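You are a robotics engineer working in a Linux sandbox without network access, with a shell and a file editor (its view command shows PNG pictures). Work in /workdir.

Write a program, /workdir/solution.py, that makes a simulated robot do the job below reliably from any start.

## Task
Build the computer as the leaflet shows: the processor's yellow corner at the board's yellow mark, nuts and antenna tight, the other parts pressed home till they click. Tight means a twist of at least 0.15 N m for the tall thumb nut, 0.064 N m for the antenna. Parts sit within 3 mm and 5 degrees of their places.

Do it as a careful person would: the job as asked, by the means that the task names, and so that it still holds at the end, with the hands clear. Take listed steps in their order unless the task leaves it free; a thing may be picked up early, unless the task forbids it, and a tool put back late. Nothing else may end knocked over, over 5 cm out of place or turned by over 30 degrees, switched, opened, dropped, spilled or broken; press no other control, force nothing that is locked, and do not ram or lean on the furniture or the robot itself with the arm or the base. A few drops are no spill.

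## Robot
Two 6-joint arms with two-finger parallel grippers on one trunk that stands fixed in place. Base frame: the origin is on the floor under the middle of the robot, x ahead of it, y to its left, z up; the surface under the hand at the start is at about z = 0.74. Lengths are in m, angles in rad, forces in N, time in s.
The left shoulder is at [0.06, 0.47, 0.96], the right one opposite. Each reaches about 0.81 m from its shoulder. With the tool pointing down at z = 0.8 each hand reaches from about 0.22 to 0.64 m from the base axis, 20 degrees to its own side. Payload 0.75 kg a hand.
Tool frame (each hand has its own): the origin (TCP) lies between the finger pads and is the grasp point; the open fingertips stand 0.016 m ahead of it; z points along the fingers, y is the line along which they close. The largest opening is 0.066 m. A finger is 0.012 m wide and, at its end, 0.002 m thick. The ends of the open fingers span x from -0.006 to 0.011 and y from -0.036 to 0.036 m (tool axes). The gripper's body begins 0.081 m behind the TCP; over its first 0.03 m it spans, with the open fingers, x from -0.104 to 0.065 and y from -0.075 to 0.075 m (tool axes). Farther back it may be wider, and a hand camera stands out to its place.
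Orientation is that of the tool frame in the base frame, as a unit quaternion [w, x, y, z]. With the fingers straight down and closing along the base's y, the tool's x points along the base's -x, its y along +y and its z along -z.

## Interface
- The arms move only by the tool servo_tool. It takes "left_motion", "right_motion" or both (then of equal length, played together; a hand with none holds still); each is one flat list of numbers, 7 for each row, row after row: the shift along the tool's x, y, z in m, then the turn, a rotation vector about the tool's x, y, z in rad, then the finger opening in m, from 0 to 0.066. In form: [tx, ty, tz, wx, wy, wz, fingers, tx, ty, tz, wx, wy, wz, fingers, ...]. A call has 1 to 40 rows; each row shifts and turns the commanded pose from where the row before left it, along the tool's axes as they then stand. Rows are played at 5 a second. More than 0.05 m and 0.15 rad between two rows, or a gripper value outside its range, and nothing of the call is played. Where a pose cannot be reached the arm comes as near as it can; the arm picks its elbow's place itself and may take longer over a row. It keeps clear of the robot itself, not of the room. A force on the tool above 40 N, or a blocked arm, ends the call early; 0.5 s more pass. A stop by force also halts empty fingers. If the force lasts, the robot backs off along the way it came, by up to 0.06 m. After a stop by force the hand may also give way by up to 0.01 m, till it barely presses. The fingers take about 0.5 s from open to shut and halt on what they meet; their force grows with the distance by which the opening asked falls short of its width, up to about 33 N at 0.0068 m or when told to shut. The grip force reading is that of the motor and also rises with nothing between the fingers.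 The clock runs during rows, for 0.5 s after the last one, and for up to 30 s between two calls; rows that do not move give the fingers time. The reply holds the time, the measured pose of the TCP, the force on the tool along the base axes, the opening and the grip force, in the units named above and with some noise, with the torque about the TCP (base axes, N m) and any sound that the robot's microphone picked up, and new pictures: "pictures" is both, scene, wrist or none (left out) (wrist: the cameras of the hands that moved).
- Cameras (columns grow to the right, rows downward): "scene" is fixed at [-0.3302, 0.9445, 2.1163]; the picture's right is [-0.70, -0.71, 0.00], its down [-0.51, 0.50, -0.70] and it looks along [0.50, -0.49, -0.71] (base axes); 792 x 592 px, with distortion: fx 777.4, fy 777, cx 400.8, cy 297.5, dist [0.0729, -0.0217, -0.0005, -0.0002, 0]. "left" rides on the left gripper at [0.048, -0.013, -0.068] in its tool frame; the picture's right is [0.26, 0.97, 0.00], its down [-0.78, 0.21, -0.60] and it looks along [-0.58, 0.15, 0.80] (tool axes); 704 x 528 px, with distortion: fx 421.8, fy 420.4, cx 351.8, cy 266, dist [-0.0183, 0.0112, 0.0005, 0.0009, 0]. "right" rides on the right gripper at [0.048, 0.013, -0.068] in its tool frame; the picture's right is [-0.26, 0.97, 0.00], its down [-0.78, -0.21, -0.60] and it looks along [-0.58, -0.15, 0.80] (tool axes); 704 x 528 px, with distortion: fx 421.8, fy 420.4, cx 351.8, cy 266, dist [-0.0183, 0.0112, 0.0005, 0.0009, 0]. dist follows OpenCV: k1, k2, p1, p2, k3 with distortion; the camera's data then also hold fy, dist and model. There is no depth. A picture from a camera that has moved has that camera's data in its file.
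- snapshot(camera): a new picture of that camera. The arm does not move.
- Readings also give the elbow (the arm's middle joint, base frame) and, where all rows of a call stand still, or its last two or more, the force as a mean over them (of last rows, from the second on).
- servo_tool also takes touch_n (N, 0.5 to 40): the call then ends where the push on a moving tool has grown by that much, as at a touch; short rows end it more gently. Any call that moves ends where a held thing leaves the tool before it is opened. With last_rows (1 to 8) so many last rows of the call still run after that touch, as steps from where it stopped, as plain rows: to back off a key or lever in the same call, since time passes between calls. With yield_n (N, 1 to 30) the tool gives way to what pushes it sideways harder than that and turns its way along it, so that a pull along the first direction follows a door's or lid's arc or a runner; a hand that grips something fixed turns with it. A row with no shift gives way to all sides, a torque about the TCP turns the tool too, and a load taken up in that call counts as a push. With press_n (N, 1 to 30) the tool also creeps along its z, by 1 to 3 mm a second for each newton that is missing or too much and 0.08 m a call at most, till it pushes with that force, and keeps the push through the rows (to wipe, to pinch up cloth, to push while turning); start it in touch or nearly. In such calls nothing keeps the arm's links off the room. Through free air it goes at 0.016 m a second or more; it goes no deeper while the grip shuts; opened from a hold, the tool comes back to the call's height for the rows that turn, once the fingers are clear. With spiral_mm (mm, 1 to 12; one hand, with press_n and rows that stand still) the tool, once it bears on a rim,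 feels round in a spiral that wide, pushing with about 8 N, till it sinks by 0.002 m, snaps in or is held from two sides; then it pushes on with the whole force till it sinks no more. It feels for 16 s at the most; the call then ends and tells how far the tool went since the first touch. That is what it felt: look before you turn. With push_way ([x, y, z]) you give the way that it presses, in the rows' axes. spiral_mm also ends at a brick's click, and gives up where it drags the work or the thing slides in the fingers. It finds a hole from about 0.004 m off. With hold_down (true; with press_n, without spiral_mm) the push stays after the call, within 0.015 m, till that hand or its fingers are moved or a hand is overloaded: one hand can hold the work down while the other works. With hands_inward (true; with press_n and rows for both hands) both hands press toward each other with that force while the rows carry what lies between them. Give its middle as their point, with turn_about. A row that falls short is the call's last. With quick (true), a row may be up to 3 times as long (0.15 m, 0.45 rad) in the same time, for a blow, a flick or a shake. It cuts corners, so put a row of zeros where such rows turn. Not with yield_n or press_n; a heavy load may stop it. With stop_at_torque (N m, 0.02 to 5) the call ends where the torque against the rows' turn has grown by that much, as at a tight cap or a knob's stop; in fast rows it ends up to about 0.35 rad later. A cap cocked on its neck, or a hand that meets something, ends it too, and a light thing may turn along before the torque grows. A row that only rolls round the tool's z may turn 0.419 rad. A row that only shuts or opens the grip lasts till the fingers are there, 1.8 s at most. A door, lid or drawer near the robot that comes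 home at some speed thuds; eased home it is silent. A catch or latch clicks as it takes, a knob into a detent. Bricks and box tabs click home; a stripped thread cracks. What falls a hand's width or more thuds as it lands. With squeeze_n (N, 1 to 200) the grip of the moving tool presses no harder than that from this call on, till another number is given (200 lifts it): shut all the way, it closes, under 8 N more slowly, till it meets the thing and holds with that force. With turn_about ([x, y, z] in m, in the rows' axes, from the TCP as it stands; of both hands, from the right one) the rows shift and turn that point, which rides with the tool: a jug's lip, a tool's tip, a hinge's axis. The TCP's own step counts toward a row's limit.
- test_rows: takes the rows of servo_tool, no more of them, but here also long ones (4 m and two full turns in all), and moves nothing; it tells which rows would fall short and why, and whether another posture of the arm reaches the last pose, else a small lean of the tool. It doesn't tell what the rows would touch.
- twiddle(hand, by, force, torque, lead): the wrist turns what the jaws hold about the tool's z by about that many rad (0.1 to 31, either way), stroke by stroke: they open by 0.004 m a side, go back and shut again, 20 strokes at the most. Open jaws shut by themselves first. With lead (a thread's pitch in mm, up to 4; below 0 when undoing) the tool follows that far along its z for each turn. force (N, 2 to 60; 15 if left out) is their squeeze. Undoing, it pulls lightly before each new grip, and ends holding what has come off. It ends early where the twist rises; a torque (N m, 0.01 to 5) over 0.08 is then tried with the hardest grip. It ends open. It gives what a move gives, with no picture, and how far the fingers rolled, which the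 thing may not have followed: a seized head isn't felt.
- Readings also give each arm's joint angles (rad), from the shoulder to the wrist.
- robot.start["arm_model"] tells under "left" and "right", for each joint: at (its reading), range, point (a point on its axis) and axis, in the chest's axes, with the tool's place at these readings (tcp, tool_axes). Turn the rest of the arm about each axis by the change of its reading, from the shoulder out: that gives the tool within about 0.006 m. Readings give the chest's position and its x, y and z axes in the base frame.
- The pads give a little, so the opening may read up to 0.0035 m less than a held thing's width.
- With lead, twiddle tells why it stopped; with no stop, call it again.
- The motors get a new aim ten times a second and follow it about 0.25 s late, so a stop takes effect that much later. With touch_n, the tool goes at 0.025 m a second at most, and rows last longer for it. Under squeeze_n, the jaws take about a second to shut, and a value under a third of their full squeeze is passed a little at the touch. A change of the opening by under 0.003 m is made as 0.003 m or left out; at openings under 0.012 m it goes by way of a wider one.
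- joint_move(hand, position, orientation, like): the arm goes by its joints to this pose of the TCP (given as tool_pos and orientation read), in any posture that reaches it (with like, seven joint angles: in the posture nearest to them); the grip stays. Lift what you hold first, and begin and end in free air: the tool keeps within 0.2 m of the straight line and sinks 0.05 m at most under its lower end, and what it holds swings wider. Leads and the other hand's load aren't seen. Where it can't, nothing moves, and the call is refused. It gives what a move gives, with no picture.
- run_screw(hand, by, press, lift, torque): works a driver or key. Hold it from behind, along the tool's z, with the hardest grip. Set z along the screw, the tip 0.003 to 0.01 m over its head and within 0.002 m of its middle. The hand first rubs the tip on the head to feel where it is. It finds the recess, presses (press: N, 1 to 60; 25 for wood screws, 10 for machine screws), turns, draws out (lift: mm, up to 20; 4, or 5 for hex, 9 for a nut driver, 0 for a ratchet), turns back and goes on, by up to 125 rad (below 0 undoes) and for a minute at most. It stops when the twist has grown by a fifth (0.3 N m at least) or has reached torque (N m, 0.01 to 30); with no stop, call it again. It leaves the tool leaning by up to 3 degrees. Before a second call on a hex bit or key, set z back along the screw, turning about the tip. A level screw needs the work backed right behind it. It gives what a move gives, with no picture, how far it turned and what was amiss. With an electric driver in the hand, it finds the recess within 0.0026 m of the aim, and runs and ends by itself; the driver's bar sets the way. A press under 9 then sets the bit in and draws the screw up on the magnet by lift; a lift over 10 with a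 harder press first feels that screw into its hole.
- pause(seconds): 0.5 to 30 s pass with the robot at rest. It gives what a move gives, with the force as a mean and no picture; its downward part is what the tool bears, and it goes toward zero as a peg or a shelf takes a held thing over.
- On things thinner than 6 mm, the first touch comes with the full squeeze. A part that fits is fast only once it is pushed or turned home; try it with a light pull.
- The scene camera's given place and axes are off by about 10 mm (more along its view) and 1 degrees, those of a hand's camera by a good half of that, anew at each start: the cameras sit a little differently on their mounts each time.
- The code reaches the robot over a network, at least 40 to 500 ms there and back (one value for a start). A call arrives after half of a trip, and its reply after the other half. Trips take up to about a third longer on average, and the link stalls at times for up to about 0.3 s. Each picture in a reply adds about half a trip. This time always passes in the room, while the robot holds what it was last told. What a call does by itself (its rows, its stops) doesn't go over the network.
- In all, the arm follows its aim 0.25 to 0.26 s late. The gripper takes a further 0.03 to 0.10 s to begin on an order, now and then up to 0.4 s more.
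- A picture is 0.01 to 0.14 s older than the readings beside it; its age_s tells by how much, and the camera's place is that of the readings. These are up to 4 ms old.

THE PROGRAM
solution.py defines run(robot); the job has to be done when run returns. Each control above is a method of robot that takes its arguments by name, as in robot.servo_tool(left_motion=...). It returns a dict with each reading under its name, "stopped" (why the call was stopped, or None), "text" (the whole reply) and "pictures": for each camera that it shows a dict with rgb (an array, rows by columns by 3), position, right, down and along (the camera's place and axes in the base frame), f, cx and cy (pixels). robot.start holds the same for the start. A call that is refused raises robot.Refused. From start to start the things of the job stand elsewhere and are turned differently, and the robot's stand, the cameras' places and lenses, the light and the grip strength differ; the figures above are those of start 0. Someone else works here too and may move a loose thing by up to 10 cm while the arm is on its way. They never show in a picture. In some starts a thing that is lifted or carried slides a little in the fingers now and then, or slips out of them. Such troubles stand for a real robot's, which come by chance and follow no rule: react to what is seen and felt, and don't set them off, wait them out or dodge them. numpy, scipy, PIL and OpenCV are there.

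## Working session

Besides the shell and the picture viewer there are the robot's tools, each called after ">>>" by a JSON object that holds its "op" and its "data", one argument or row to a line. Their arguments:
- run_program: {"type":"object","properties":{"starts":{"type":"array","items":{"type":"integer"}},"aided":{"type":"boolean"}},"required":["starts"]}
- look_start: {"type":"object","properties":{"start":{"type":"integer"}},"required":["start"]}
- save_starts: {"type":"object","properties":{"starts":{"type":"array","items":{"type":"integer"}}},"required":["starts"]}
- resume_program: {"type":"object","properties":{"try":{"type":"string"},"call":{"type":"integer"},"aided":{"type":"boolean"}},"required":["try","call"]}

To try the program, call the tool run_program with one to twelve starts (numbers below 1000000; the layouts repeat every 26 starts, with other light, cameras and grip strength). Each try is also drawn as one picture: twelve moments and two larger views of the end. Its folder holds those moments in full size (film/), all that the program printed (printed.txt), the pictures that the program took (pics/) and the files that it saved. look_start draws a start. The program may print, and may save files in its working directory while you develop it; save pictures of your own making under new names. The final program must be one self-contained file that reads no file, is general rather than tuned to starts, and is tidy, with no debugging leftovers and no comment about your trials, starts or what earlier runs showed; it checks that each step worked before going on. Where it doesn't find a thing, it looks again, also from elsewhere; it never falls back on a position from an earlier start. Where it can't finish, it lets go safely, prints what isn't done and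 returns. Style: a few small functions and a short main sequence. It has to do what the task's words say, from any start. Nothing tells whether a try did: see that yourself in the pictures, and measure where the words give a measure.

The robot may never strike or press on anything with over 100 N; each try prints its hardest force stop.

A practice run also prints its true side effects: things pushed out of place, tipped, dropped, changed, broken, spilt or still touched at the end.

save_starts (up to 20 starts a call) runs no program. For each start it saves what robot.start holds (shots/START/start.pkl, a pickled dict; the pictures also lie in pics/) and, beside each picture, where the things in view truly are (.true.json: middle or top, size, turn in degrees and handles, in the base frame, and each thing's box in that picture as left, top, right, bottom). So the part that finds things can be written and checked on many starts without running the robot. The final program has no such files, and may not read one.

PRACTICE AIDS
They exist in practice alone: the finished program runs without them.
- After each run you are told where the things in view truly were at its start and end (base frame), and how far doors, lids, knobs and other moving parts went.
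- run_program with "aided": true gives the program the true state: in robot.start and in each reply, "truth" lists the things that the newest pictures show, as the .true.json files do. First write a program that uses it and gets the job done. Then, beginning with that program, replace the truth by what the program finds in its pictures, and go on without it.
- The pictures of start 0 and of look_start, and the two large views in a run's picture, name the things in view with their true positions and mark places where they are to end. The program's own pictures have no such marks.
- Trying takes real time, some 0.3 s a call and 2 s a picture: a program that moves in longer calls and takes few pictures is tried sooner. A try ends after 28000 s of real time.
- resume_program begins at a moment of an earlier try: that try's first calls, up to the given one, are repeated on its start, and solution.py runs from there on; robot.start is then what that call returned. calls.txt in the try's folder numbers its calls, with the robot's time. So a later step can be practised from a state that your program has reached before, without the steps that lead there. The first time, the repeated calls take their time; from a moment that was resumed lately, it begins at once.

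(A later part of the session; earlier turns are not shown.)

```bash
cd /workdir && cat src/g_moves.py src/h_desk.py
```

```text
# ---------------------------------------------------------------- getting about

def outline(shape, spacing=9 * MM):
    """Points along a shape's edges, no two of them in the same small cell."""
    count = np.int32(norm(shape.edges[:, 1] - shape.edges[:, 0], axis=1) / spacing) + 2
    points = np.concatenate([np.linspace(a, b, n) for (a, b), n in zip(shape.edges, count)])
    return points[np.unique(np.round(points / (spacing / 2)), axis=0, return_index=True)[1]]


def bulk(arm, q, count=14):
    """Points on the line from the elbow by the wrist to the hand."""
    T, points, _ = links(arm.shoulder, q + arm.errors)
    return np.r_[np.linspace(points[2], points[4], count), np.linspace(points[4], apply(T, (0, 0, -0.1)), 4)]


class Clearance:
    """Tells how much room an arm's hand, and what it holds, would have at other joint angles."""

    def __init__(self, arm, without=(), gap=None):
        self.arm, self.other = arm, arm.world.other(arm)
        self.shape = arm.whole() if gap is None else Shape(hand(gap))
        self.points = outline(self.shape)
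        self.scene = arm.world.scene([*arm.family(), *without])

    def __call__(self, q):
        T = self.arm.pose(q)
        points = apply(T, self.points)
        apart = norm(bulk(self.arm, q)[:, None] - bulk(self.other, self.other.q), axis=2).min() - 0.11
        least = min(points[:, 2].min() - TABLE_Z, apart, 0.04)
        for shape, place in self.scene:
            mine = apply(inv(place), points)
            near = np.all((mine > shape.low - least) & (mine < shape.high + least), 1) if least > 0 else ()
            if np.any(near):
                least = min(least, shape.distance(mine[near]).min(), self.shape.distance(apply(inv(T) @ place, shape.corners)).min())
        return least


def raised(arm, q, height):
    """Joint angles with the tool at least that high, drawn toward the shoulder as far as that needs."""
    T = arm.pose(q)
    T[2, 3] = max(T[2, 3], height)
    for _ in range(40):
        if arm.angles(T)[2] > min(q[2] - 0.01, 0.5):
            break
        T[:2, 3] -= 0.01 * (T[:2, 3] - PALM * T[:2, 2] - arm.shoulder[:2])
    return arm.angles(T)


def travel(arm, target, margin=0.028):
    """Goes to a pose in free air, over the lowest route that leaves room."""
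    room, start, goal = Clearance(arm), arm.q, arm.angles(target)
    ends, routes = (room(start), room(goal)), []
    for height in np.r_[0, np.arange(0.86, 1.13, 0.04)]:
        stops, spare = [start, raised(arm, start, height), raised(arm, goal, height), goal], []
        for a, b in zip(stops, stops[1:]):
            for q in np.linspace(a, b, int(np.abs(b - a).max() / 0.06) + 2)[1:]:
                away = [norm(arm.pose(q)[:3, 3] - arm.pose(end)[:3, 3]) for end in (start, goal)]
                spare.append(room(q) - min(margin, *(0.7 * e + 0.2 * d for e, d in zip(ends, away))))
        routes.append((min(spare), stops))
        if min(spare) > 0:
            break
    spare, stops = max(routes, key=lambda route: route[0])
    DEBUG_SAY(arm.name, "travel", target[:3, 3], "spare", spare, len(routes))
    return arm.play(arm.rows_to([b for a, b in zip(stops, stops[1:]) if norm(b - a) > 1e-4] or [goal], 0.04), rest=1)


def park(arm):
    travel(arm, shift(0.3, 0.46 * arm.sign, 1.02) @ pointing(0))


def viewpoint(arm, point, way, distance, roll=0.0):
    """The tool's pose that shows a point, above the fingers in the picture, from that far along the unit vector `way`."""
    ray = arm.camera.local[:3, :3] @ (0, -0.3, 1) / norm((0, -0.3, 1))
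    heading, tilt = np.arctan2(-way[1], -way[0]), np.arccos(way[2])
    R = pointing(heading, tilt)[:3, :3] @ rot(Z * roll) @ rot(np.cross(ray, Z) * np.arccos(ray[2]) / norm(ray[:2]))
    return pose(R, point + way * distance - R @ arm.camera.local[:3, 3])


def direction(heading, elevation):
    return np.array([np.cos(heading) * np.cos(elevation), np.sin(heading) * np.cos(elevation), np.sin(elevation)])


# ---------------------------------------------------------------- the desk and what is on it

class Thing(Body):
    """Something that stands on the table, for which `arm` is responsible; it looks the same after `turns` about z."""

    def __init__(self, desk, name, solids, arm, turns=2):
        super().__init__(desk, name, solids)
        self.arm, self.turns, self.home = arm, turns, None


class Part(Thing):
    """It goes to `seat` on the board, `depth` mm into its seat, and is gripped `height` mm over its foot."""

    def __init__(self, desk, name, solids, arm, seat, depth, height, turns=2, rack=None, rest=(0, 0, 0), twist=0.0):
        super().__init__(desk, name, solids, arm, turns)
        self.seat, self.depth = shift(*np.multiply(seat[:3], MM)) @ turn(Z, seat[3] * DEG), depth * MM
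        self.height, self.width, self.done = height * MM, min((self.shape.high - self.shape.low)[:2]), False
        self.twist = twist
        if rack:
            self.put(rack, shift(*np.multiply(rest[:3], MM)) @ turn(Z, rest[3] * DEG), spread(0.3, 0.4))


def kit(desk):
    """The racks, and the parts in the order of the leaflet."""
    left, right = desk.arms
    racks = chip_rack, sticks, drives, plugs, cards = [
        Thing(desk, "processor stand", pedestal(), left, 4), Thing(desk, "memory rack", memory_rack(), left, 1),
        Thing(desk, "drive rack", drive_rack(), right), Thing(desk, "holder", holder(), right, 1), Thing(desk, "card rack", card_rack(), right, 1)]
    parts = [Part(desk, "processor", processor(), left, (0, 0, 22, 0), 2.9, 1, 1, chip_rack, (0, 0, 16, 0)),
             Part(desk, "cooler", cooler(), left, (0, 0, 28, 0), 13.3, 14),
             *[Part(desk, "thumb nut", nut(), left, (x, 0, 32, 0), 9.3, 27, 0, twist=0.15) for x in (STUD, -STUD)],
             Part(desk, "fan", fan(), left, (0, 0, 56, 0), 0, 4, 4)]
    for name, colour, slot_y, rack_y in (("white", WHITE, -58, -19), ("white", WHITE, 58, 57), ("red", RED, -81, -57), ("red", RED, 81, 19)):
        parts.append(Part(desk, name + " memory stick", memory(colour), left, (-2, slot_y, 20, 0), 6, 21, 2, sticks, (0, rack_y, 5, 0)))
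    parts += [Part(desk, "drive", drive(), right, (20, -151.4 + 15.5 * s, 12, 0), 20, 78, 2, drives, (0, 24 * s, 4, 0)) for s in (1, -1)]
    parts += [Part(desk, "flash stick", flash(), right, (-80, -155, 11, 0), 11, 32, 2, plugs, (0, 30, 4, 0)),
              Part(desk, "heat sink", heat_sink(), right, (-122, -96, PCB, 0), 2.6, 5),
              Part(desk, "antenna", antenna(), right, (-140, -155, 19.8, 0), 7, 40, 0, plugs, (0, -30, 15, 0), 0.064),
              Part(desk, "graphics card", graphics_card(), right, (-90, 20, 20, 0), 6, 52, 1, cards, (26, 0, 5, 0)),
              Part(desk, "sound card", sound_card(), right, (-150, 35, 20, 0), 6, 32, 1, cards, (-36, 0, 5, 0))]
    return racks, parts


class Desk(World):
    def __init__(self, robot):
        super().__init__()
        self.robot, self.arms, self.gains, self.heard = robot, [], {}, ""
        self.top = Body(self, "table")
        self.top.put(None, np.eye(4), adjoint(on_table(0.5, 0, 0)) @ spread(np.array([0, 0, 0.7]), np.array([0.05, 0.05, 0])))
        Body(self, "robot", [box((-300, 150), 600, (600, 775), DARK, False)]).put(None, np.eye(4), spread(0, 0))
        self.arms = self.left, self.right = Arm(self, "left"), Arm(self, "right")
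        self.overhead = Body(self, "scene")
        self.overhead.put(None, camera_pose(robot.start["pictures"]["scene"]), spread(np.array([10, 10, 20]), 1))
        self.board = Thing(self, "board", board(), self.left, 1)
        self.racks, self.parts = kit(self)

    def other(self, arm):
        return self.right if arm is self.left else self.left

    def call(self, name, **arguments):
        reply = getattr(self.robot, name)(**arguments)
        for arm in self.arms:
            arm.read(reply)
        self.heard += reply["text"]
        DEBUG_CALL(self, name, arguments, reply)
        return reply

    def view(self, camera, reply=None):
        """A picture in colours scaled so that the table shows its usual one."""
        if reply is None:
            reply = camera.parent.play(rest=1, pictures="wrist") if camera.parent else DEBUG_SNAP(self.robot.snapshot(camera=camera.name))
        picture = reply["pictures"][camera.name]
        view = View(picture, camera.pose(), self.gains.get(camera, 1.0), camera)
        if camera not in self.gains:
            pixels = np.stack(np.meshgrid(*[np.arange(4, n, 8) for n in view.size]), -1).reshape(-1, 2)
            x, y, _ = view.ground(pixels, 0).T
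            colours = view.rgb[pixels[:, 1], pixels[:, 0]][(x > 0.2) & (x < 0.8) & (np.abs(y) < 0.65)]
            colours = colours[colours.sum(1) > 0.7 * np.percentile(colours.sum(1), 85)]
            self.gains[camera] = np.array(TABLE) / np.median(colours, 0)
            view.rgb *= np.float32(self.gains[camera])
        return view
```

```bash
cd /workdir && cat src/i_skills.py
```

```text
# ---------------------------------------------------------------- taking and moving things

TIP = np.array([3.6, 0, 17.6]) * MM
PITCH, FRICTION = 1 * MM, 0.06


class Failed(Exception):
    pass


def pinch(point, heading, lean):
    """The tool's pose with the lowest corner of its fingertips at a point."""
    return shift(*point) @ shift(z=5 * MM * abs(np.sin(lean))) @ pointing(heading, lean) @ shift(*-TIP)


def up(T, height):
    return shift(z=height) @ T


def look(arm, *bodies):
    """Fits bodies to a new picture of the arm's camera; gives the worst fit."""
    view = arm.world.view(arm.camera)
    return min([arm.world.fit(view, body) for body in bodies])


def hang(part, parent, doubt):
    part.put(parent, inv(parent.pose()) @ part.pose(), doubt)


def reach_for(arm, thing, grip, width):
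    """Brings the open fingers round a thing, to the pose `grip` in its frame, looking on the way."""
    root = thing.parent if isinstance(thing.parent, Thing) else thing
    rise = thing.shape.high[2] - apply(grip, TIP)[2]
    arm.grip = OPEN
    travel(arm, up(thing.pose() @ grip, rise + 0.03))
    root.loosen(planar(3, 2))
    if not look(arm, root):
        raise Failed("I cannot see the " + thing.name)
    arm.grip = min(OPEN, width + 0.018)
    arm.glide(up(thing.pose() @ grip, rise + 0.008))
    look(arm, root)
    arm.steer(up(thing.pose() @ grip, rise + 0.006), TIP, 1.0 * MM, 3 * MM)
    arm.glide(up(thing.pose() @ grip, 1 * MM), 0.006)
    arm.steer(thing.pose() @ grip, TIP, 0.8 * MM, 0.7 * MM)
    DEBUG_SAY("at grip", show(inv(thing.pose() @ grip) @ arm.pose()))


def draw_board(desk, goal):
    """Pulls the board by the rib of its long card slot."""
    arm, board = desk.left, desk.board
    grip = pinch((-0.09, -0.021, (PCB + 1.5) * MM), -np.pi / 2, 0.5)
    reach_for(arm, board, grip, 0.009)
    arm.fingers(0)
    hold = inv(arm.pose()) @ board.pose()
    for _ in range(30):
        T = arm.pose()
        way = (goal @ inv(hold) - T)[:3, 3] * (1, 1, 0)
        if norm(way) < 0.006:
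            break
        aim = arm.q + arm.lag + arm.angles(shift(*way * min(1, 0.04 / norm(way))) @ T) - arm.q
        arm.play(np.linspace(arm.q + arm.lag, aim, 7)[1:], rest=1)
        arm.lag = aim - arm.q
        st("pull", arm)
    arm.bear(arm.pose())
    board.put(desk.top, on_table(*(arm.pose() @ hold)[:2, 3], yaw_of(arm.pose() @ hold)), planar(4, 3))
    arm.fingers(0.025)
    arm.glide(up(arm.pose(), 0.05))
    look(arm, board)


def grips(part):
    """The poses of the tool, in the part's frame, that hold it across its narrow way, with their lean."""
    middle = (part.shape.low + part.shape.high) / 2
    for heading in np.arange(0, 360, 90 if part.turns else 30) * DEG:
        if np.ptp(part.shape.corners @ rot(Z * heading)[:, 1]) < part.width + MM:
            for lean in np.arange(-35, 61, 5) * DEG if part.turns else [0]:
                yield pinch((*middle[:2], part.height), heading, lean) @ shift(TIP[0] * (not part.turns)), lean


def seats(part):
    count = part.turns or 12
    return [part.seat @ turn(Z, 2 * np.pi * k / count) for k in range(count)]


def strain(arm, T, lift):
    """Grows as the arm nears the ends of its joints at a pose or over it; infinite beyond them."""
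    q = np.array([arm.angles(T), arm.angles(up(T, lift))])
    spare = np.minimum(q - LIMITS[0], LIMITS[1] - q).min(0)
    return np.sum(np.maximum(0, 1 - spare / 0.6) ** 2) + 0.05 * abs(q[0, 5]) if spare.min() > 0 else np.inf


def plan(part):
    """The best grip and seat with which the arm has reach and room at both ends, or None."""
    arm, board, options = part.arm, part.world.board, []
    for grip, lean in grips(part):
        for seat in seats(part):
            ends = part.pose() @ grip, board.pose() @ seat @ grip
            options.append((strain(arm, ends[0], 0.06) + strain(arm, ends[1], 0.05) + lean ** 2, ends, grip, seat))
    room = Clearance(arm, [part], min(OPEN, part.width + 0.012))
    for cost, ends, grip, seat in sorted(options, key=lambda option: option[0]):
        if cost < np.inf and min(room(arm.angles(T)) for T in ends) > -2 * MM:
            DEBUG_SAY("plan", part.name, cost, show(grip @ turn(Y, np.pi)), yaw_of(seat) / DEG, *[arm.angles(T).round(2) for T in ends], *[room(arm.angles(T)) for T in ends])
            return grip, seat


def pick(arm, part, grip, lift):
    reach_for(arm, part, grip, part.width)
    arm.fingers(0)
    arm.play(rest=2)
    st("shut", arm)
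    held = moved(grip, twist_of(inv(part.pose() @ grip) @ arm.pose()) * (1, 0, 1, 0, 1, 0))
    part.put(arm, inv(held), adjoint(held) @ spread(np.array([1.5, 0.5, 1.5]), np.array([1, 2, 1])))
    arm.glide(up(arm.pose(), lift), 0.005)
    st("lifted", arm)
    before = part.local
    look(arm, part)
    DEBUG_SAY("in hand", show(inv(before) @ part.local), "grip", show(inv(grip) @ inv(part.local)))


def over(arm, part, seat, height):
    """The tool's pose with the part that far over its seat."""
    return up(arm.world.board.pose() @ seat, height) @ inv(part.local)


def offset(part, seat):
    return inv(part.world.board.pose() @ seat) @ part.pose()


def line_up(arm, part, seat):
    board = arm.world.board
    travel(arm, over(arm, part, seat, part.depth + 0.03))
    part.loosen(spread(0.5, 1))
    board.loosen(planar(0.5, 0.3))
    look(arm, part, board)
    arm.glide(over(arm, part, seat, part.depth + 0.006), 0.006)
    for _ in range(2):
        look(arm, part, board)
        DEBUG_SAY("offset", show(offset(part, seat)))
        arm.steer(over(arm, part, seat, part.depth + 0.002), part.local[:3, 3], 0.35 * MM, 1 * MM)
    DEBUG_SAY("lined up", show(offset(part, seat)))


def let_go(arm, part):
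    arm.bear(arm.pose())
    hang(part, arm.world.board, spread(0.7, 1))
    arm.fingers(min(OPEN, part.width + 0.012))
    arm.glide(up(arm.pose(), 0.04))


def regrip(arm, part, seat, height):
    """Opens, winds the wrist back and grips a screwed part again, round its axis."""
    arm.bear(arm.pose())
    arm.fingers(part.width + 0.01)
    arm.roll(-2.7, rest=1)
    top = arm.world.board.pose() @ seat @ shift(z=height + part.height + TIP[2]) @ pointing(0)
    arm.steer(top @ turn(Z, yaw_of(inv(top) @ arm.pose())) @ shift(-MM), TIP * Z, 0.6 * MM, MM)
    arm.fingers(0)


def screw(arm, part, seat):
    """Runs a part down its thread, stroke by stroke, until the wrist feels the twist that it needs."""
    height = offset(part, seat)[2, 3]
    hang(part, arm.world.board, spread(1, 1))
    for _ in range(16):
        regrip(arm, part, seat, height)
        start, reply = arm.q[5], arm.roll(2.7, stop_at_torque=0.7 * part.twist, rest=1)
        height = max(0.0, height - (arm.q[5] - start) / (2 * np.pi) * PITCH)
        DEBUG_SAY("stroke", arm.q[5] - start, height, arm.gap, reply[arm.name + "_torque"][2], true_of(arm.world, part)[1])
        if reply["stopped"]:
            regrip(arm, part, seat, height)
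            twists = [arm.roll(-2.7 + 0.08 * k, rest=3)[arm.name + "_torque"][2] for k in range(1, 11)]
            DEBUG_SAY("twists", twists, arm.gap)
            if np.sort(twists)[-2] > part.twist + FRICTION:
                part.put(arm.world.board, seat, spread(0.5, 0.5))
                return
    raise Failed("the " + part.name + " does not get tight")
```

```bash
cd /workdir && for f in dev/debug.py dev/setup0.py dev/x5.py dev/x6.py dev/x8.py dev/make.py dev/fake.py dev/ims.py dev/pics.py dev/steps.py; do echo "=== $f"; cat $f; done
```

```text
=== dev/debug.py
import pickle, time, traceback
np.set_printoptions(precision=3, suppress=True, linewidth=200)
def F(x): return x
class DBG: calls=0; log=[]; fits=[]; steer=False; t0=time.process_time(); shots=0; clock=0; say=True
def DEBUG_SAY(*a):
    if DBG.say: print('   .',*[round(float(x),4) if isinstance(x,(float,np.floating)) else x for x in a])
def DEBUG_STEER(arm,e):
    if DBG.steer: print('   steer',(e[:3]*1e3).round(1),(e[3:]/DEG).round(1),((arm.q-getattr(arm,'q0',arm.q))*1e3).round(),(arm.lag*1e3).round());arm.q0=arm.q
def DEBUG_CALL(desk,name,args,reply):
    DBG.calls+=1;DBG.clock=reply.get('clock');DBG.shots+=len(reply.get('pictures') or {})
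    known=('clock','left_','right_','left joints','right joints','chest')
    extra=[l for l in reply['text'].split('\n') if l and not l.startswith(known)]
    DBG.truth=reply.get('truth') or getattr(DBG,'truth',None);extra=[l for l in extra if not l.startswith(('truth','stops so far')) and l!='click' and l!=reply['stopped']]
    if extra or reply['stopped']: print('  !',DBG.calls,name,{k:v for k,v in args.items() if 'motion' not in k},reply['stopped'],extra)
    DBG.log.append(dict(n=DBG.calls,name=name,args=args,r={k:v for k,v in reply.items() if k!='pictures'},q=[a.q for a in desk.arms],lag=[a.lag for a in desk.arms],err=[a.errors for a in desk.arms]))
def DEBUG(view,scene,body,share,count,u):
    if not hasattr(view,'n'): view.n=DBG.calls
    DEBUG_SAY('fit',view.n,view.camera.name,body.name,round(share,2),count,'u',round(norm(u),1),(twist_of(inv(body.pose())@scene[0][1])/np.repeat([MM,DEG],3)).round(1))
    DBG.fits.append(dict(n=view.n,cam=view.camera.name,name=body.name,T=view.T,B=scene[0][1],share=share,count=count))
    if getattr(DBG,'draw',True):
        im=np.clip(view.rgb[...,::-1],0,255).astype(np.uint8).copy();e=Edges(view,scene,5,1500)
        if e.count:
            px,_=e.flow(view,inv(view.T)@scene[0][1]);d,g=e.match(view,px,2.5)
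            for p,dd,gg in zip(px,d,g): cv2.circle(im,tuple(int(v) for v in np.round(p*16)),12,(0,255,255) if gg>.4 and abs(dd)<.8 else (255,0,255) if gg>.4 else (0,0,255),-1,cv2.LINE_AA,4)
        cv2.putText(im,f'{view.n} {view.camera.name} {body.name} {share:.2f} {count}',(4,520),0,.6,(0,255,0),2)
        cv2.imwrite(f'f{view.n:04d}_{len(DBG.fits):03d}_{body.name.replace(" ","_")}.jpg',im,[1,88])
def dump(): pickle.dump(dict(log=DBG.log,fits=DBG.fits),open('log.pkl','wb'));print('calls',DBG.calls,'pictures',DBG.shots,'clock',DBG.clock,'cpu',round(time.process_time()-DBG.t0))
def keep(desk,tag=''):
    B=desk.bodies;plain=lambda v:v is None or isinstance(v,(int,float,bool,np.ndarray,np.floating))
    skip=('seat','depth','height','width','turns','sign','twist')
    st=dict(start=DBG.start,calls=DBG.calls,cov=desk.cov,gains={B.index(k):v for k,v in desk.gains.items()},
      bodies=[(b.parent and B.index(b.parent),{k:v for k,v in vars(b).items() if plain(v) and k not in skip and k not in('parent','shape')}) for b in B])
    pickle.dump(st,open(f'k{DBG.calls}.pkl','wb'));print('== kept',DBG.calls,tag,'t',DBG.clock)
def restore(robot):
    import base64,zlib,types
    st=pickle.loads(zlib.decompress(base64.b85decode(STATE)));DBG.start=st['start'];DBG.calls=st['calls']+(st['calls']==62)
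    desk=Desk(types.SimpleNamespace(start=st['start']));desk.robot=robot;B=desk.bodies;desk.cov=st['cov'];desk.gains={B[k]:v for k,v in st['gains'].items()}
    for b,(p,d) in zip(B,st['bodies']): b.parent=None if p is None else B[p];vars(b).update(d)
    for a in desk.arms: a.shape=Shape(hand(a.gap))
    return desk
def begin(robot):
    DBG.start={**{k:v for k,v in robot.start.items() if k!='truth'},'pictures':{c:{k:v for k,v in p.items() if k!='rgb'} for c,p in robot.start['pictures'].items()}}
def show(T): return (twist_of(T)/np.repeat([MM,DEG],3)).round(1)
def st(tag,arm): print(tag,'#',DBG.calls,'p',(arm.pose()[:3,3]*1e3).round(1),'lag',(arm.lag*1e3).round(),'F',arm.force,'gap',round(arm.gap*1e3,1))
def DEBUG_SNAP(r): DBG.calls+=1;return r
=== dev/setup0.py
def setup(robot):
    desk=Desk(robot)
    truth=robot.start['truth'];truth=truth['things'] if isinstance(truth,dict) else truth
    for arm in desk.arms:
        desk.fit(desk.view(arm.camera,robot.start),arm)
        park(arm);arm.fingers(0.025);desk.fit(desk.view(arm.camera),arm);arm.fingers(OPEN)
    v=desk.view(desk.overhead);B=desk.board
    def at(*names,i=None):
        g=[t for t in truth if t['name'] in names];g=g if i is None else g[i:i+1]
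        return on_table(*np.mean([t['centre'] for t in g],0)[:2],(g[0]['yaw']+90)*DEG)
    P=desk.parts
    for b,T in zip(desk.racks+[P[1],P[2],P[3],P[4],P[12]],[at('processor'),at('red memory stick','white memory stick'),at('teal drive'),at('yellow flash stick','antenna'),at('graphics card','sound card')@shift(.011),
        at('cooler'),at('tall thumb nut',i=0),at('tall thumb nut',i=1),at('cooler fan'),at('purple heat sink')]): b.put(desk.top,T,planar(4,2));b.home=T
    B.put(desk.top,spot(v,B.shape,np.arange(-45,46,15)*DEG,desk.scene())[0][1],planar(25,6));desk.fit(v,B,least=.2)
    for arm in desk.arms:
        for h,e,d,r in ((160,60,.33,0),(110,70,.25,40),(190,45,.25,-30),(140,80,.2,-40)):
            T=viewpoint(arm,apply(B.pose(),(-.08,arm.sign*.04-.02,.015)),direction(h*DEG*arm.sign,e*DEG),d,r*DEG)
            if arm.reaches(T) and Clearance(arm)(arm.angles(T))>.03: travel(arm,T);w=desk.view(arm.camera);desk.fit(w,B)
        print(arm.name,arm.errors/DEG,np.sqrt(np.diag(desk.cov)[arm.slots])/DEG,B.pose()[:3,3],yaw_of(B.pose())/DEG)
        park(arm)
    B.home=B.pose()
    return desk
def true_of(desk,part):
    t=DBG.truth;t=t['things'] if isinstance(t,dict) else t
    c=apply(part.pose(),(part.shape.low+part.shape.high)/2);g=[x for x in t if part.name.split()[-1] in x['name']]
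    if not g: return 'no truth'
    x=min(g,key=lambda x:norm(c-x['centre']));return x['name'],(apply(inv(desk.board.pose()),x['centre'])*1e3).round(1),'est-true',((c-x['centre'])*1e3).round(1),x['yaw'],x['tilt']
=== dev/x5.py
def run(robot):
    DBG.draw=False
    desk=setup(robot);keep(desk,'setup');DBG.draw=True;L,R=desk.arms;B=desk.board;DBG.steer=True
    draw_board(desk,on_table(.39,B.pose()[1,3],0));print(B.pose()[:3,3],yaw_of(B.pose())/DEG)
    DBG.draw=False
    for arm in (L,R):
        for h,e,d,r in ((150,70,.28,0),(100,60,.2,40)):
            T=viewpoint(arm,apply(B.pose(),(-.03,arm.sign*.04-.02,.015)),direction(h*DEG*arm.sign,e*DEG),d,r*DEG)
            if arm.reaches(T) and Clearance(arm)(arm.angles(T))>.03: travel(arm,T);look(arm,B)
        park(arm)
    print(B.pose()[:3,3],yaw_of(B.pose())/DEG);keep(desk,'drawn')
=== dev/x6.py
def seen(arm,part,seat,tag):
    part.loosen(spread(.3,.5));desk=arm.world;desk.board.loosen(planar(.3,.2));a=show(offset(part,seat));s=DBG.say;DBG.say=False;q=look(arm,part,desk.board);DBG.say=s;t=true_of(desk,part)
    print('>>',tag,DBG.calls,a,show(offset(part,seat)),round(q,2),'F',arm.force,*t[1:2],*t[3:])
def leave(arm,part,seat):
    desk=arm.world;let_go(arm,part);part.loosen(spread(1,2));v=desk.view(arm.camera);desk.fit(v,desk.board,alone=True);desk.fit(v,part);print('>> left at',show(offset(part,seat)),*true_of(desk,part));keep(desk,'placed')
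def do(desk,part):
    arm=part.arm;print('=====',part.name);DBG.say=True
    grip,seat=plan(part);DBG.say=False;pick(arm,part,grip,.03 if part.rack_depth is None else part.rack_depth);print(*true_of(desk,part));keep(desk,'picked')
    line_up(arm,part,seat);foot=part.local[:3,3];keep(desk,'lined');print(show(offset(part,seat)))
    arm.bear(over(arm,part,seat,part.depth-.006),0,foot);seen(arm,part,seat,'peck')
    if part.twist: DBG.say=True;screw(arm,part,seat);DBG.say=False
    else:
        if part.depth>.005 and offset(part,seat)[2,3]>part.depth-.0015:
            r=arm.play(rest=10,press_n=10,spiral_mm=3,push_way=[float(v) for v in -arm.pose()[2,:3]]);arm.lag=LAG[1]*0;seen(arm,part,seat,'spiral')
        desk.heard=''
        for f in (3,8,13,18,23,28):
            arm.bear(over(arm,part,seat,0),f,foot);seen(arm,part,seat,f)
            if 'click' in desk.heard: break
    leave(arm,part,seat)
Part.rack_depth=None
=== dev/x8.py
def run(robot):
    desk=restore(robot);L,R=desk.arms;B=desk.board;DBG.say=False
    part=desk.parts[2];part.local=part.seat;DBG.say=True;screw(L,part,part.seat);DBG.say=False;leave(L,part,part.seat)
    for part in desk.parts[3:7]: do(desk,part)
=== dev/make.py
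"make.py [experiment.py ...] [state.pkl]: writes solution.py from src, the debug hooks and an experiment"
import sys,os,base64,zlib
src=''.join(open('/workdir/src/'+f).read() for f in sorted(os.listdir('/workdir/src')) if f.endswith('.py'))
a=src.index('# ----')
src=src[:a]+open('/workdir/dev/debug.py').read()+src[a:]+'\nSTATE=None\n'
for f in sys.argv[1:]: src+='\nSTATE=%r\n'%base64.b85encode(zlib.compress(open(f,'rb').read())) if f.endswith('.pkl') else '\n'+open(f).read()
src+='''
_run=run
def run(robot):
    try:
        if not STATE: begin(robot)
        _run(robot)
    except Exception: print(traceback.format_exc())
    finally: dump()
'''
open('/workdir/solution.py','w').write(src)
=== dev/fake.py
"a crude stand-in robot for checks of syntax and planning: perfect kinematics, start pictures, every fit succeeds"
import sys,pickle,os,json,numpy as np
n=sys.argv[1] if len(sys.argv)>1 else 0
os.makedirs('/tmp/w',exist_ok=True);os.chdir('/tmp/w')
g={'__name__':'sol'};exec(compile(open('/workdir/solution.py').read(),'solution.py','exec'),g)
class Rob:
    Refused=RuntimeError
    def __init__(s):
        s.start=pickle.load(open(f'/workdir/shots/{n}/start.pkl','rb'));s.start['truth']=json.load(open(f'/workdir/shots/{n}/pics/000_scene.true.json'))['things'];s.r=dict(s.start,text='');s.T={}
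    def sync(s):
        for a in s.desk.arms:
            if a.name not in s.T: s.T[a.name]=[g['links'](a.shoulder,a.q+a.lag)[0],a.q];s.r[a.name+'_finger_gap']=a.gap
    def servo_tool(s,**k):
        s.sync()
        for a in s.desk.arms:
            T,q=s.T[a.name]
            for row in np.reshape(k.get(a.name+'_motion',[]),(-1,7)):
                assert np.linalg.norm(row[:3])<=.05 and np.linalg.norm(row[3:6])<=(.419 if np.linalg.norm(row[3:5])<1e-9 else .15),row
                T=g['moved'](T,row[:6]);c=g['joints'](a.shoulder,T);q=np.clip(q,c-g['LAG'][1],c-g['LAG'][0])
                if c[2]<.3: print('FAKE: stretched',a.name,c.round(2))
                near=min(s.desk.parts,key=lambda p:np.linalg.norm(p.pose()[:3,3]-T[:3,3]) if p.known() else 9)
                s.r[a.name+'_finger_gap']=row[6] or near.width
            s.T[a.name]=[T,q];s.r[a.name+'_joint angles']=np.insert(q*np.where([1,0,0,1,0,1],-a.sign,1),2,0);s.r[a.name+'_tool_pos']=g['links'](a.shoulder,q)[0][:3,3]
        return dict(s.r,text='click',left_torque=[0,0,.4],right_torque=[0,0,.4],stopped='torque' if 'stop_at_torque' in k else None)
    def __getattr__(s,n): return lambda **k: s.servo_tool()
rob=Rob();real=g['World'].fit;init=g['Desk'].__init__
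def patched(s,r): init(s,r);rob.desk=s
g['Desk'].__init__=patched
g['World'].fit=lambda s,v,b,*a,**k: real(s,v,b,*a,**k) if v.camera.name=='scene' else 1.0
g['run'](rob)
=== dev/ims.py
"ims.py run n1 n2 ... : tiles the last fit overlay of each call"
import sys,glob,cv2,numpy as np
d=glob.glob(f'/workdir/runs/{int(sys.argv[1]):03d}*')[0];ims=[]
for a in sys.argv[2:]:
    n,*w=a.split(':');f=sorted(glob.glob(f'{d}/f{int(n):04d}_*{w[0] if w else ""}*.jpg'));ims.append(cv2.imread(f[-1]))
c=min(len(ims),2 if len(ims)==4 else 3);H=max(i.shape[0] for i in ims);W=max(i.shape[1] for i in ims);S=np.zeros((H*((len(ims)+c-1)//c),W*c,3),np.uint8)
for k,i in enumerate(ims): S[k//c*H:k//c*H+i.shape[0],k%c*W:k%c*W+i.shape[1]]=i
cv2.imwrite('/workdir/dev/s.png',S if c<3 else cv2.resize(S,None,fx=.85,fy=.85,interpolation=cv2.INTER_AREA))
=== dev/pics.py
"pics.py run crop(x0,y0,x1,y1) scale idx... : tiles raw pictures (indices into the sorted list, may be negative)"
import sys,glob,cv2,numpy as np
d=glob.glob(f'/workdir/runs/{int(sys.argv[1]):03d}*')[0];F=sorted(glob.glob(d+'/pics/*.png'),key=lambda f:int(f.split('/')[-1].split('_')[0]));x0,y0,x1,y1=map(int,sys.argv[2].split(','));s=float(sys.argv[3]);ims=[]
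for i in sys.argv[4:]:
    im=cv2.resize(np.uint8(255*(cv2.imread(F[int(i)])[y0:y1,x0:x1]/255.)**.65),None,fx=s,fy=s,interpolation=cv2.INTER_CUBIC);cv2.putText(im,F[int(i)].split('/')[-1],(3,15),0,.5,(0,255,0),1);ims.append(im)
H=max(i.shape[0] for i in ims);W=max(i.shape[1] for i in ims);c=min(len(ims),max(1,1600//W));S=np.zeros((H*((len(ims)+c-1)//c),W*c,3),np.uint8)
for k,i in enumerate(ims): S[k//c*H:k//c*H+i.shape[0],k%c*W:k%c*W+i.shape[1]]=i
cv2.imwrite('/workdir/dev/s.png',S)
=== dev/steps.py
"steps.py run first last: commanded and measured joint steps"
import sys,glob,pickle
exec(open('/workdir/dev/lib.py').read());exec(source('f'))
L=pickle.load(open(glob.glob(f'/workdir/runs/{int(sys.argv[1]):03d}*')[0]+'/log.pkl','rb'))['log'];k=int(sys.argv[4]) if len(sys.argv)>4 else 0
side=('left','right')[k];sh=np.array([.06,.47*(1-2*k),.96])
for a,b in zip(L,L[1:]):
    if int(sys.argv[2])<=b['n']<=int(sys.argv[3]):
        C=links(sh,a['q'][k])[0];rows=np.reshape(b['args'].get(side+'_motion',[]),(-1,7));C0=C
        for r in rows: C=moved(C,r[:6])
        f=lambda v:' '.join(f'{x:5.1f}' for x in v*1e3)
        print(b['n'],len(rows),'cmd',f(joints(sh,C)-a['q'][k]),'| got',f(b['q'][k]-a['q'][k]),'| xyz cmd',f((C-C0)[:3,3]),'got',f((links(sh,b['q'][k])[0]-C0)[:3,3]))
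```

View /workdir/start0/pics/000_scene.png

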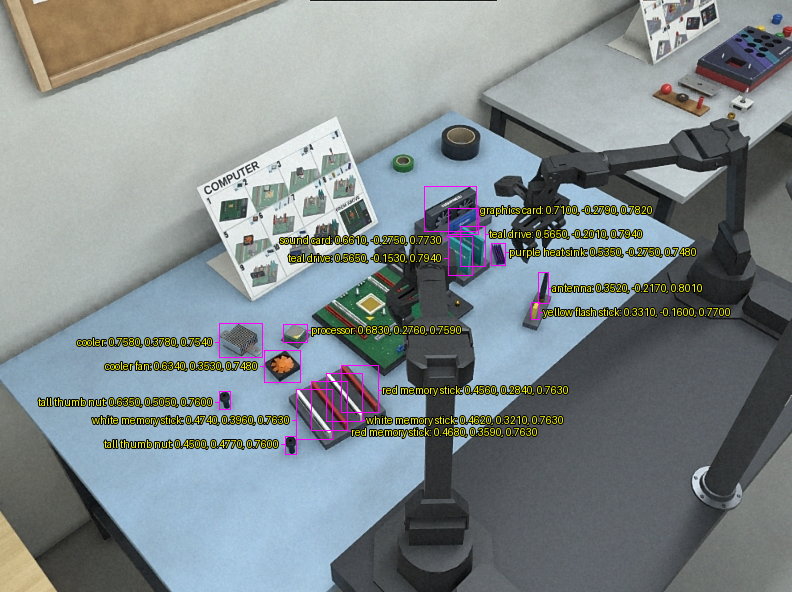

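```bash
cd /workdir && ls runs runs/020_start6 | head -80; tail -60 runs/020_start6/printed.txt | cut -c1-260; cat dev/lib.py; cat dev/mpart.py
```

```text
runs:
002_start1
004_start0
005_start0
006_start0
007_start0
008_start3
009_start3
010_start3
011_start3
012_start3
013_start6
014_start6
015_start6
016_start6
017_start6
018_start6
019_start6
020_start6

runs/020_start6:
calls.txt
f0246_001_board.jpg
f0246_002_thumb_nut.jpg
f0248_003_thumb_nut.jpg
f0250_004_thumb_nut.jpg
f0261_005_thumb_nut.jpg
f0263_006_thumb_nut.jpg
f0263_007_board.jpg
f0265_008_thumb_nut.jpg
f0265_009_board.jpg
f0274_010_thumb_nut.jpg
f0274_011_board.jpg
f0280_012_thumb_nut.jpg
f0280_013_board.jpg
f0366_014_board.jpg
f0366_015_thumb_nut.jpg
f0368_016_fan.jpg
f0370_017_fan.jpg
f0377_018_fan.jpg
f0379_019_fan.jpg
f0379_020_board.jpg
f0381_021_fan.jpg
f0381_022_board.jpg
f0390_023_fan.jpg
f0390_024_board.jpg
f0400_025_fan.jpg
f0400_026_board.jpg
f0402_027_fan.jpg
f0402_028_board.jpg
f0404_029_fan.jpg
f0404_030_board.jpg
f0406_031_fan.jpg
f0406_032_board.jpg
f0408_033_fan.jpg
f0408_034_board.jpg
f0410_035_fan.jpg
f0410_036_board.jpg
f0412_037_fan.jpg
f0412_038_board.jpg
f0416_039_board.jpg
f0416_040_fan.jpg
f0418_041_memory_rack.jpg
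f0420_042_memory_rack.jpg
f0428_043_white_memory_stick.jpg
f0430_044_white_memory_stick.jpg
f0430_045_board.jpg
f0432_046_white_memory_stick.jpg
f0432_047_board.jpg
f0441_048_white_memory_stick.jpg
f0441_049_board.jpg
f0447_050_white_memory_stick.jpg
f0447_051_board.jpg
f0449_052_white_memory_stick.jpg
f0449_053_board.jpg
f0451_054_white_memory_stick.jpg
f0451_055_board.jpg
f0453_056_white_memory_stick.jpg
f0453_057_board.jpg
f0455_058_white_memory_stick.jpg
shut # 477 p [426.6 351.1 781.9] lag [-1.  5. -2.  0.  0.  0.] F [-4.8  0.9  2.6] gap 5.9
  ! 478 servo_tool {} None ['stops so far: 3, the hardest at 40 N']
lifted # 478 p [425.  351.7 810.7] lag [ -1. -26.  -2.   0.   0.   0.] F [ 0.3  1.  -7.5] gap 5.9
  ! 479 servo_tool {'pictures': 'wrist'} None ['stops so far: 3, the hardest at 40 N']
white memory stick [ 54.1 306.5  53.2] est-true [ 4.4 -0.5 -1.5] -85.0 0
== kept 479 picked t 771.2
  ! 480 servo_tool {} None ['stops so far: 3, the hardest at 40 N']
  ! 481 servo_tool {'pictures': 'wrist'} None ['stops so far: 3, the hardest at 40 N']
  ! 482 servo_tool {} None ['stops so far: 3, the hardest at 40 N']
  ! 483 servo_tool {'pictures': 'wrist'} None ['stops so far: 3, the hardest at 40 N']
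  ! 484 servo_tool {} stopped in row 3 (left hand): the force on the tool passed its limit at 48 N (the readings are from after the stop); the commanded pose is now the measured one ['stops so far: 4, the hardest at 48 N']
  ! 485 servo_tool {} None ['stops so far: 4, the hardest at 48 N']
  ! 486 servo_tool {} stopped in row 3 (left hand): the force on the tool passed its limit at 45 N (the readings are from after the stop); the commanded pose is now the measured one ['stops so far: 5, the hardest at 48 N']
  ! 487 servo_tool {} None ['stops so far: 5, the hardest at 48 N']
  ! 488 servo_tool {} stopped in row 3 (left hand): the force on the tool passed its limit at 40 N (the readings are from after the stop); the commanded pose is now the measured one ['stops so far: 6, the hardest at 48 N']
  ! 489 servo_tool {} None ['stops so far: 6, the hardest at 48 N']
  ! 490 servo_tool {} stopped in row 3 (left hand): the force on the tool passed its limit at 41 N (the readings are from after the stop); the commanded pose is now the measured one ['stops so far: 7, the hardest at 48 N']
  ! 491 servo_tool {} None ['stops so far: 7, the hardest at 48 N']
  ! 492 servo_tool {'pictures': 'wrist'} None ['stops so far: 7, the hardest at 48 N']
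  ! 493 servo_tool {} stopped in row 3 (left hand): the force on the tool passed its limit at 40 N (the readings are from after the stop); the commanded pose is now the measured one ['stops so far: 8, the hardest at 48 N']
  ! 494 servo_tool {} None ['stops so far: 8, the hardest at 48 N']
  ! 495 servo_tool {} stopped in row 3 (left hand): the force on the tool passed its limit at 42 N (the readings are from after the stop); the commanded pose is now the measured one ['stops so far: 9, the hardest at 48 N']
  ! 496 servo_tool {} None ['stops so far: 9, the hardest at 48 N']
  ! 497 servo_tool {} stopped in row 3 (left hand): the force on the tool passed its limit at 40 N (the readings are from after the stop); the commanded pose is now the measured one ['stops so far: 10, the hardest at 48 N']
  ! 498 servo_tool {} None ['stops so far: 10, the hardest at 48 N']
  ! 499 servo_tool {} stopped in row 3 (left hand): the force on the tool passed its limit at 40 N (the readings are from after the stop); the commanded pose is now the measured one ['stops so far: 11, the hardest at 48 N']
  ! 500 servo_tool {} None ['stops so far: 11, the hardest at 48 N']
== kept 500 lined t 797.2
[ 3.   1.6 20.7 -0.3 -0.5 -0. ]
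  ! 501 servo_tool {} stopped in row 7 (left hand): the force on the tool passed its limit at 50 N (the readings are from after the stop); the commanded pose is now the measured one ['stops so far: 12, the hardest at 50 N']
  ! 502 servo_tool {'pictures': 'wrist'} None ['stops so far: 12, the hardest at 50 N']
>> peck 502 [ 2.9  1.6 20.7 -0.4 -0.5  0.4] [ 2.8  2.  20.5  0.2 -0.4  0.4] 0.0 F [ 3.2 -4.6  1. ] [-1.4 61.5 60.6] [ 2.2 -1.4 -2.1] -86.0 1
  ! 503 servo_tool {'press_n': 10, 'spiral_mm': 3, 'push_way': [0.003921219762872677, 0.0047844253511036255, 0.9999808664717694]} stopped in row 10 (left hand): it sank and bears again, or is held from two sides; the commanded pose is now the measured one ['th
  ! 504 servo_tool {'pictures': 'wrist'} None ['stops so far: 12, the hardest at 50 N']
>> spiral 504 [ 2.1  4.5 12.4 -0.7 -1.2  0.2] [ 2.1  4.5 12.3 -0.7 -1.1  0.2] 0.0 F [ 0.1 -1.   2.6] [-2.2 64.5 52.6] [ 2.1 -1.7 -2.3] -86.0 2
  ! 505 servo_tool {} None ['stops so far: 12, the hardest at 50 N']
  ! 506 servo_tool {'pictures': 'wrist'} None ['stops so far: 12, the hardest at 50 N']
>> 3 506 [ 1.9  4.7 12.4 -0.  -0.4  0.2] [ 1.8  4.6 12.5 -0.4  0.1  0.3] 0.0 F [-18.3  24.3  19.8] [-2.2 64.5 52.6] [ 2.2 -1.7 -2.1] -86.0 1
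  ! 507 servo_tool {} stopped in row 4 (left hand): the force on the tool passed its limit at 40 N (the readings are from after the stop); the commanded pose is now the measured one ['stops so far: 13, the hardest at 50 N']
  ! 508 servo_tool {'pictures': 'wrist'} None ['stops so far: 13, the hardest at 50 N']
>> 8 508 [ 1.6  5.1 12.5 -0.2  0.1  0.2] [ 1.6  4.9 12.6 -0.5  0.1  0.3] 0.0 F [ 2.9 -2.5  3.2] [-2.2 64.5 52.6] [ 1.9 -1.4 -2. ] -86.0 1
  ! 509 servo_tool {} stopped in row 12 (left hand): the force on the tool passed its limit at 40 N (the readings are from after the stop); the commanded pose is now the measured one ['stops so far: 14, the hardest at 50 N']
  ! 510 servo_tool {'pictures': 'wrist'} None ['stops so far: 14, the hardest at 50 N']
>> 13 510 [ 2.1  5.3 12.5  0.1 -0.4  0.2] [ 2.   5.4 12.5  0.  -0.5  0.2] 0.0 F [ 1.6 -2.5  2.4] [-2.2 64.5 52.6] [ 2.2 -1.  -2.1] -86.0 1
  ! 511 servo_tool {} stopped in row 13 (left hand): the force on the tool passed its limit at 40 N (the readings are from after the stop); the commanded pose is now the measured one ['stops so far: 15, the hardest at 50 N']
  ! 512 servo_tool {'pictures': 'wrist'} None ['stops so far: 15, the hardest at 50 N']
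>> 18 512 [ 2.   5.4 12.3  0.2 -0.3  0.3] [ 2.   5.5 12.3  0.1 -0.3  0.3] 0.0 F [ 1.7 -2.   1.2] [-2.2 64.5 52.6] [ 2.1 -1.  -2.3] -86.0 1
  ! 513 servo_tool {} stopped in row 14 (left hand): the force on the tool passed its limit at 40 N (the readings are from after the stop); the commanded pose is now the measured one ['stops so far: 16, the hardest at 50 N']
  ! 514 servo_tool {'pictures': 'wrist'} None ['stops so far: 16, the hardest at 50 N']
>> 23 514 [ 2.   5.6 12.2  0.3 -0.2  0.3] [ 1.9  5.5 12.2  0.2 -0.2  0.3] 0.0 F [-3.3  4.3  0.8] [-2.2 64.5 52.6] [ 2.1 -1.  -2.4] -86.0 1
  ! 515 servo_tool {} stopped in row 14 (left hand): the force on the tool passed its limit at 40 N (the readings are from after the stop); the commanded pose is now the measured one ['stops so far: 17, the hardest at 50 N']
  ! 516 servo_tool {'pictures': 'wrist'} None ['stops so far: 17, the hardest at 50 N']
>> 28 516 [ 2.1  5.4 12.6  0.3 -0.1  0.2] [ 2.2  5.4 12.5  0.3 -0.1  0.2] 0.0 F [ 1.2 -1.5  2.2] [-2.2 64.5 52.6] [ 2.4 -1.1 -2.1] -86.0 1
  ! 517 servo_tool {} None ['stops so far: 17, the hardest at 50 N']
  ! 518 servo_tool {} None ['stops so far: 17, the hardest at 50 N']
  ! 519 servo_tool {} None ['stops so far: 17, the hardest at 50 N']
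  ! 520 servo_tool {'pictures': 'wrist'} None ['stops so far: 17, the hardest at 50 N']
>> left at [ 2.1  5.5 12.5  0.3 -0.1  0.2] white memory stick [-0.4 77.5 30.6] est-true [  1.3 -14.   19.9] 36.0 90
== kept 520 placed t 837.4
calls 520 pictures 52 clock 837.4 cpu 16
import os,sys,pickle,time
SRC='/workdir/src/'
def source(*names): return ''.join(open(SRC+f).read() for f in sorted(os.listdir(SRC)) if f.endswith('.py') and (not names or f[0] in names))
def F(x): return x
def DEBUG(*a): pass
exec(source('a','b','c','d','e'))
np.set_printoptions(precision=3,suppress=True,linewidth=170)
def camT(j):
    R=np.array([j['right'],j['down'],j['along']]).T;U,_,V=np.linalg.svd(R);return pose(U@V,j['position'])
def toolT(r,side):
    q=r[side+'_orientation'];return pose(Rotation.from_quat([*q[1:],q[0]]).as_matrix(),r[side+'_tool_pos'])
def overlay(view,scene,idx,scale=2,crop=None):
    im=cv2.resize(np.clip(view.rgb[...,::-1],0,255).astype(np.uint8),None,fx=scale,fy=scale,interpolation=cv2.INTER_CUBIC)
    for i in idx:
        e=Edges(view,[scene[i]]+scene[:i]+scene[i+1:],4,3000)
        if not e.count: continue
        px,_=e.flow(view,inv(view.T)@scene[i][1]);d,g=e.match(view,px,2.5)
        for p,dd,gg in zip(px,d,g):
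            c=(0,255,255) if gg>.4 and abs(dd)<.6 else (255,0,255) if gg>.4 else (0,0,255)
            cv2.circle(im,tuple(np.round(((p+.5)*scale-.5)*16).astype(int)),14,c,-1,cv2.LINE_AA,4)
    if crop is not None: im=im[int(crop[1]*scale):int(crop[3]*scale),int(crop[0]*scale):int(crop[2]*scale)]
    return im
def tile(ims,cols,out='/workdir/dev/s.png'):
    H=max(i.shape[0] for i in ims);W=max(i.shape[1] for i in ims);S=np.zeros((H*((len(ims)+cols-1)//cols),W*cols,3),np.uint8)
    for k,i in enumerate(ims): S[k//cols*H:k//cols*H+i.shape[0],k%cols*W:k%cols*W+i.shape[1]]=i
    cv2.imwrite(out,S)
def bundle(build,P,obs,iters=6,sig=None,reach=(4,3,2.5,2,1.5,1.5),fixed=()):
    """build(P)->list of shapes; obs: list of dict(view, T=[pose per shape or None], extra=[(shape,T)], free=[6xk]) ; poses refined too"""
    ks=[k for k in P if k not in fixed];P0=dict(P)
    for it in range(iters):
        sh=build(P);dE=[]
        for k in ks:
            Q=dict(P);Q[k]+=0.01;dE.append([(b.edges-a.edges)/0.01 for a,b in zip(sh,build(Q))])
        s=np.array([(sig or {}).get(k,2.0) for k in ks]);H=np.diag(1/s**2);g=-np.array([P[k]-P0[k] for k in ks])/s**2;back=[];tot=[]
        rc=reach[min(it,len(reach)-1)]
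        for o in obs:
            v=o['view'];idx=[i for i,T in enumerate(o['T']) if T is not None]
            scene=[(sh[i],o['T'][i]) for i in idx]+o.get('extra',[])
            Jp=[];Jx=[];d=[];w=[];fr=o['free'](o)
            for n,i in enumerate(idx):
                e=Edges(v,[scene[n]]+scene[:n]+scene[n+1:],3,2500)
                if not e.count: continue
                px,fl=e.flow(v,inv(v.T)@o['T'][i]);dd,gg=e.match(v,px,rc)
                Jp.append(np.array([np.sum(fl[:,:3]*(D[i][e.ids,0]*(1-e.along[:,None])+D[i][e.ids,1]*e.along[:,None]),1) for D in dE]).T);Jx.append(fl@fr[i]);d.append(dd);w.append(gg/(1+(dd/(.45*rc))**2)**2)
            if not d: continue
            Jp,Jx,d,w=map(np.concatenate,(Jp,Jx,d,w));A=Jx.T@(Jx*w[:,None])+np.eye(Jx.shape[1]);B=Jx.T@(Jp*w[:,None]);c=Jx.T@(w*d)
            H+=Jp.T@(Jp*w[:,None])-B.T@np.linalg.solve(A,B);g+=Jp.T@(w*d)-B.T@np.linalg.solve(A,c);back.append((o,idx,fr,A,B,c));o['q']=round(float(np.mean(w)),2);tot.append(o['q'])
        dp=np.linalg.solve(H,g)
        for k,x in zip(ks,dp): P[k]+=x
        for o,idx,fr,A,B,c in back:
            u=np.linalg.solve(A,c-B@dp)
            for i in idx: o['T'][i]=moved(o['T'][i],fr[i]@u)
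    sd=np.sqrt(np.diag(np.linalg.inv(H)));print('q',tot)
    print(' '.join(f'{k}={P[k]:.2f}'+(f'(±{x:.1f})' if x>.15 else '') for k,x in zip(ks,sd)))
    return P
def masked_views(L):
    M={}
    for side in ('left','right'):
        ims=[l['r']['pictures'][side] for l in L if l['side']==side]
        if not ims: continue
        m=np.percentile([View(p,np.eye(4)).rgb.max(2) for p in ims],75,axis=0)<85
        M[side]=cv2.dilate(m.astype(np.uint8),np.ones((9,9)))>0
    out=[]
    for l in L:
        p=l['r']['pictures'][l['side']];v=View(p,camT(p));v.side=l['side'];v.l=l
        def inside(px,margin=4,v=v,m=M[l['side']]):
            ok=View.inside(v,px,margin);q=np.clip(np.round(px).astype(int),0,v.size-1);return ok&~m[q[...,1],q[...,0]]
        v.inside=inside;out.append(v)
    return out
import sys
exec(open('/workdir/dev/lib.py').read())
import inspect
PAR={};CNT={}
def F(x):
    fr=sys._getframe(1)
    while fr.f_code.co_name.startswith('<'): fr=fr.f_back
    k=f'{fr.f_code.co_name}.{fr.f_lineno%100}.{fr.f_lasti}={x}'
    return PAR.setdefault(k,x)
def at(s,x=0,y=0,z=0): return [k.placed(shift(x*MM,y*MM,z*MM)) for k in s]
def tpose(truth,*words):
    ts=[t for t in truth if any(w in t['name'] if len(w)>6 or w!='cooler' else t['name']=='cooler' for w in words)]
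    return on_table(*np.mean([t['centre'] for t in ts],0)[:2],(ts[0]['yaw']+90)*DEG)
def fitgroup(builder,views,T0,iters=8,free=spread(1.5,.5),first=spread(np.array([6,6,2]),np.array([.7,.7,2])),sig=3,show=2,cols=2,crop=True):
    def build(P):
        PAR.update(P);return [Shape(builder())]
    build({});P=dict(PAR);sh=build(P)[0];obs=[]
    for v in views:
        t0=getattr(v,'T0',T0)
        T=search(v,[(sh,t0)]+v.extra,first)
        obs.append(dict(view=v,T=[T],extra=v.extra,free=lambda o:[free]))
    bundle(build,P,obs,iters,{k:sig for k in P},reach=(8,6,5,4,3,2.5,2,1.5))
    sh=build(P)[0];ims=[]
    for o in obs:
        v=o['view'];print((twist_of(inv(getattr(v,'T0',T0))@o['T'][0])/np.repeat([MM,DEG],3)).round(1))
        px=v.pixels(apply(inv(v.T)@o['T'][0],sh.corners));lo=np.clip(px.min(0)-25,0,v.size);hi=np.clip(px.max(0)+25,0,v.size)
        s=min(3,800/(hi-lo).max())
        ims.append(overlay(v,[(sh,o['T'][0])]+v.extra,[0],s,(*lo,*hi)))
    tile(ims,cols)
    # colours
    acc={}
    for o in obs:
        v=o['view'];g=np.stack(np.meshgrid(*[np.arange(2,n-2,2.) for n in v.size]),-1).reshape(-1,2)
        keys=sorted({tuple(s.colour) for s in sh.solids})
        near,col,own=render(v,[(sh,o['T'][0])]+v.extra,g)
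        for k in keys:
            f=col.sum(1)/sum(k);m=(own==0)&(norm(col/f[:,None]-k,axis=1)<.01)&(f<=1.001)&(f>.5)
            if m.sum()>10: acc.setdefault(k,[]).append(np.median(v.rgb[np.int32(g[m,1]),np.int32(g[m,0])]/f[m,None],0))
    for k,a in acc.items(): print(np.int32(k),"seen",np.median(a,0).round(),end="; ")
    return obs
def load(run,ids):
    data,truth=pickle.load(open(f'/workdir/runs/{run}/data.pkl','rb'));out=[]
    for i in ids:
        d=data[i];v=View(d['pic'],d['T'],d['gain']);v.extra=[(Shape(hand(d['gap'])),d['tool'])];out.append(v)
    return out,truth
def load5(ids):
    L=pickle.load(open('/workdir/runs/005_start0/log.pkl','rb'));L=[l for l in L if l['r'].get('pictures')]
    return L
```

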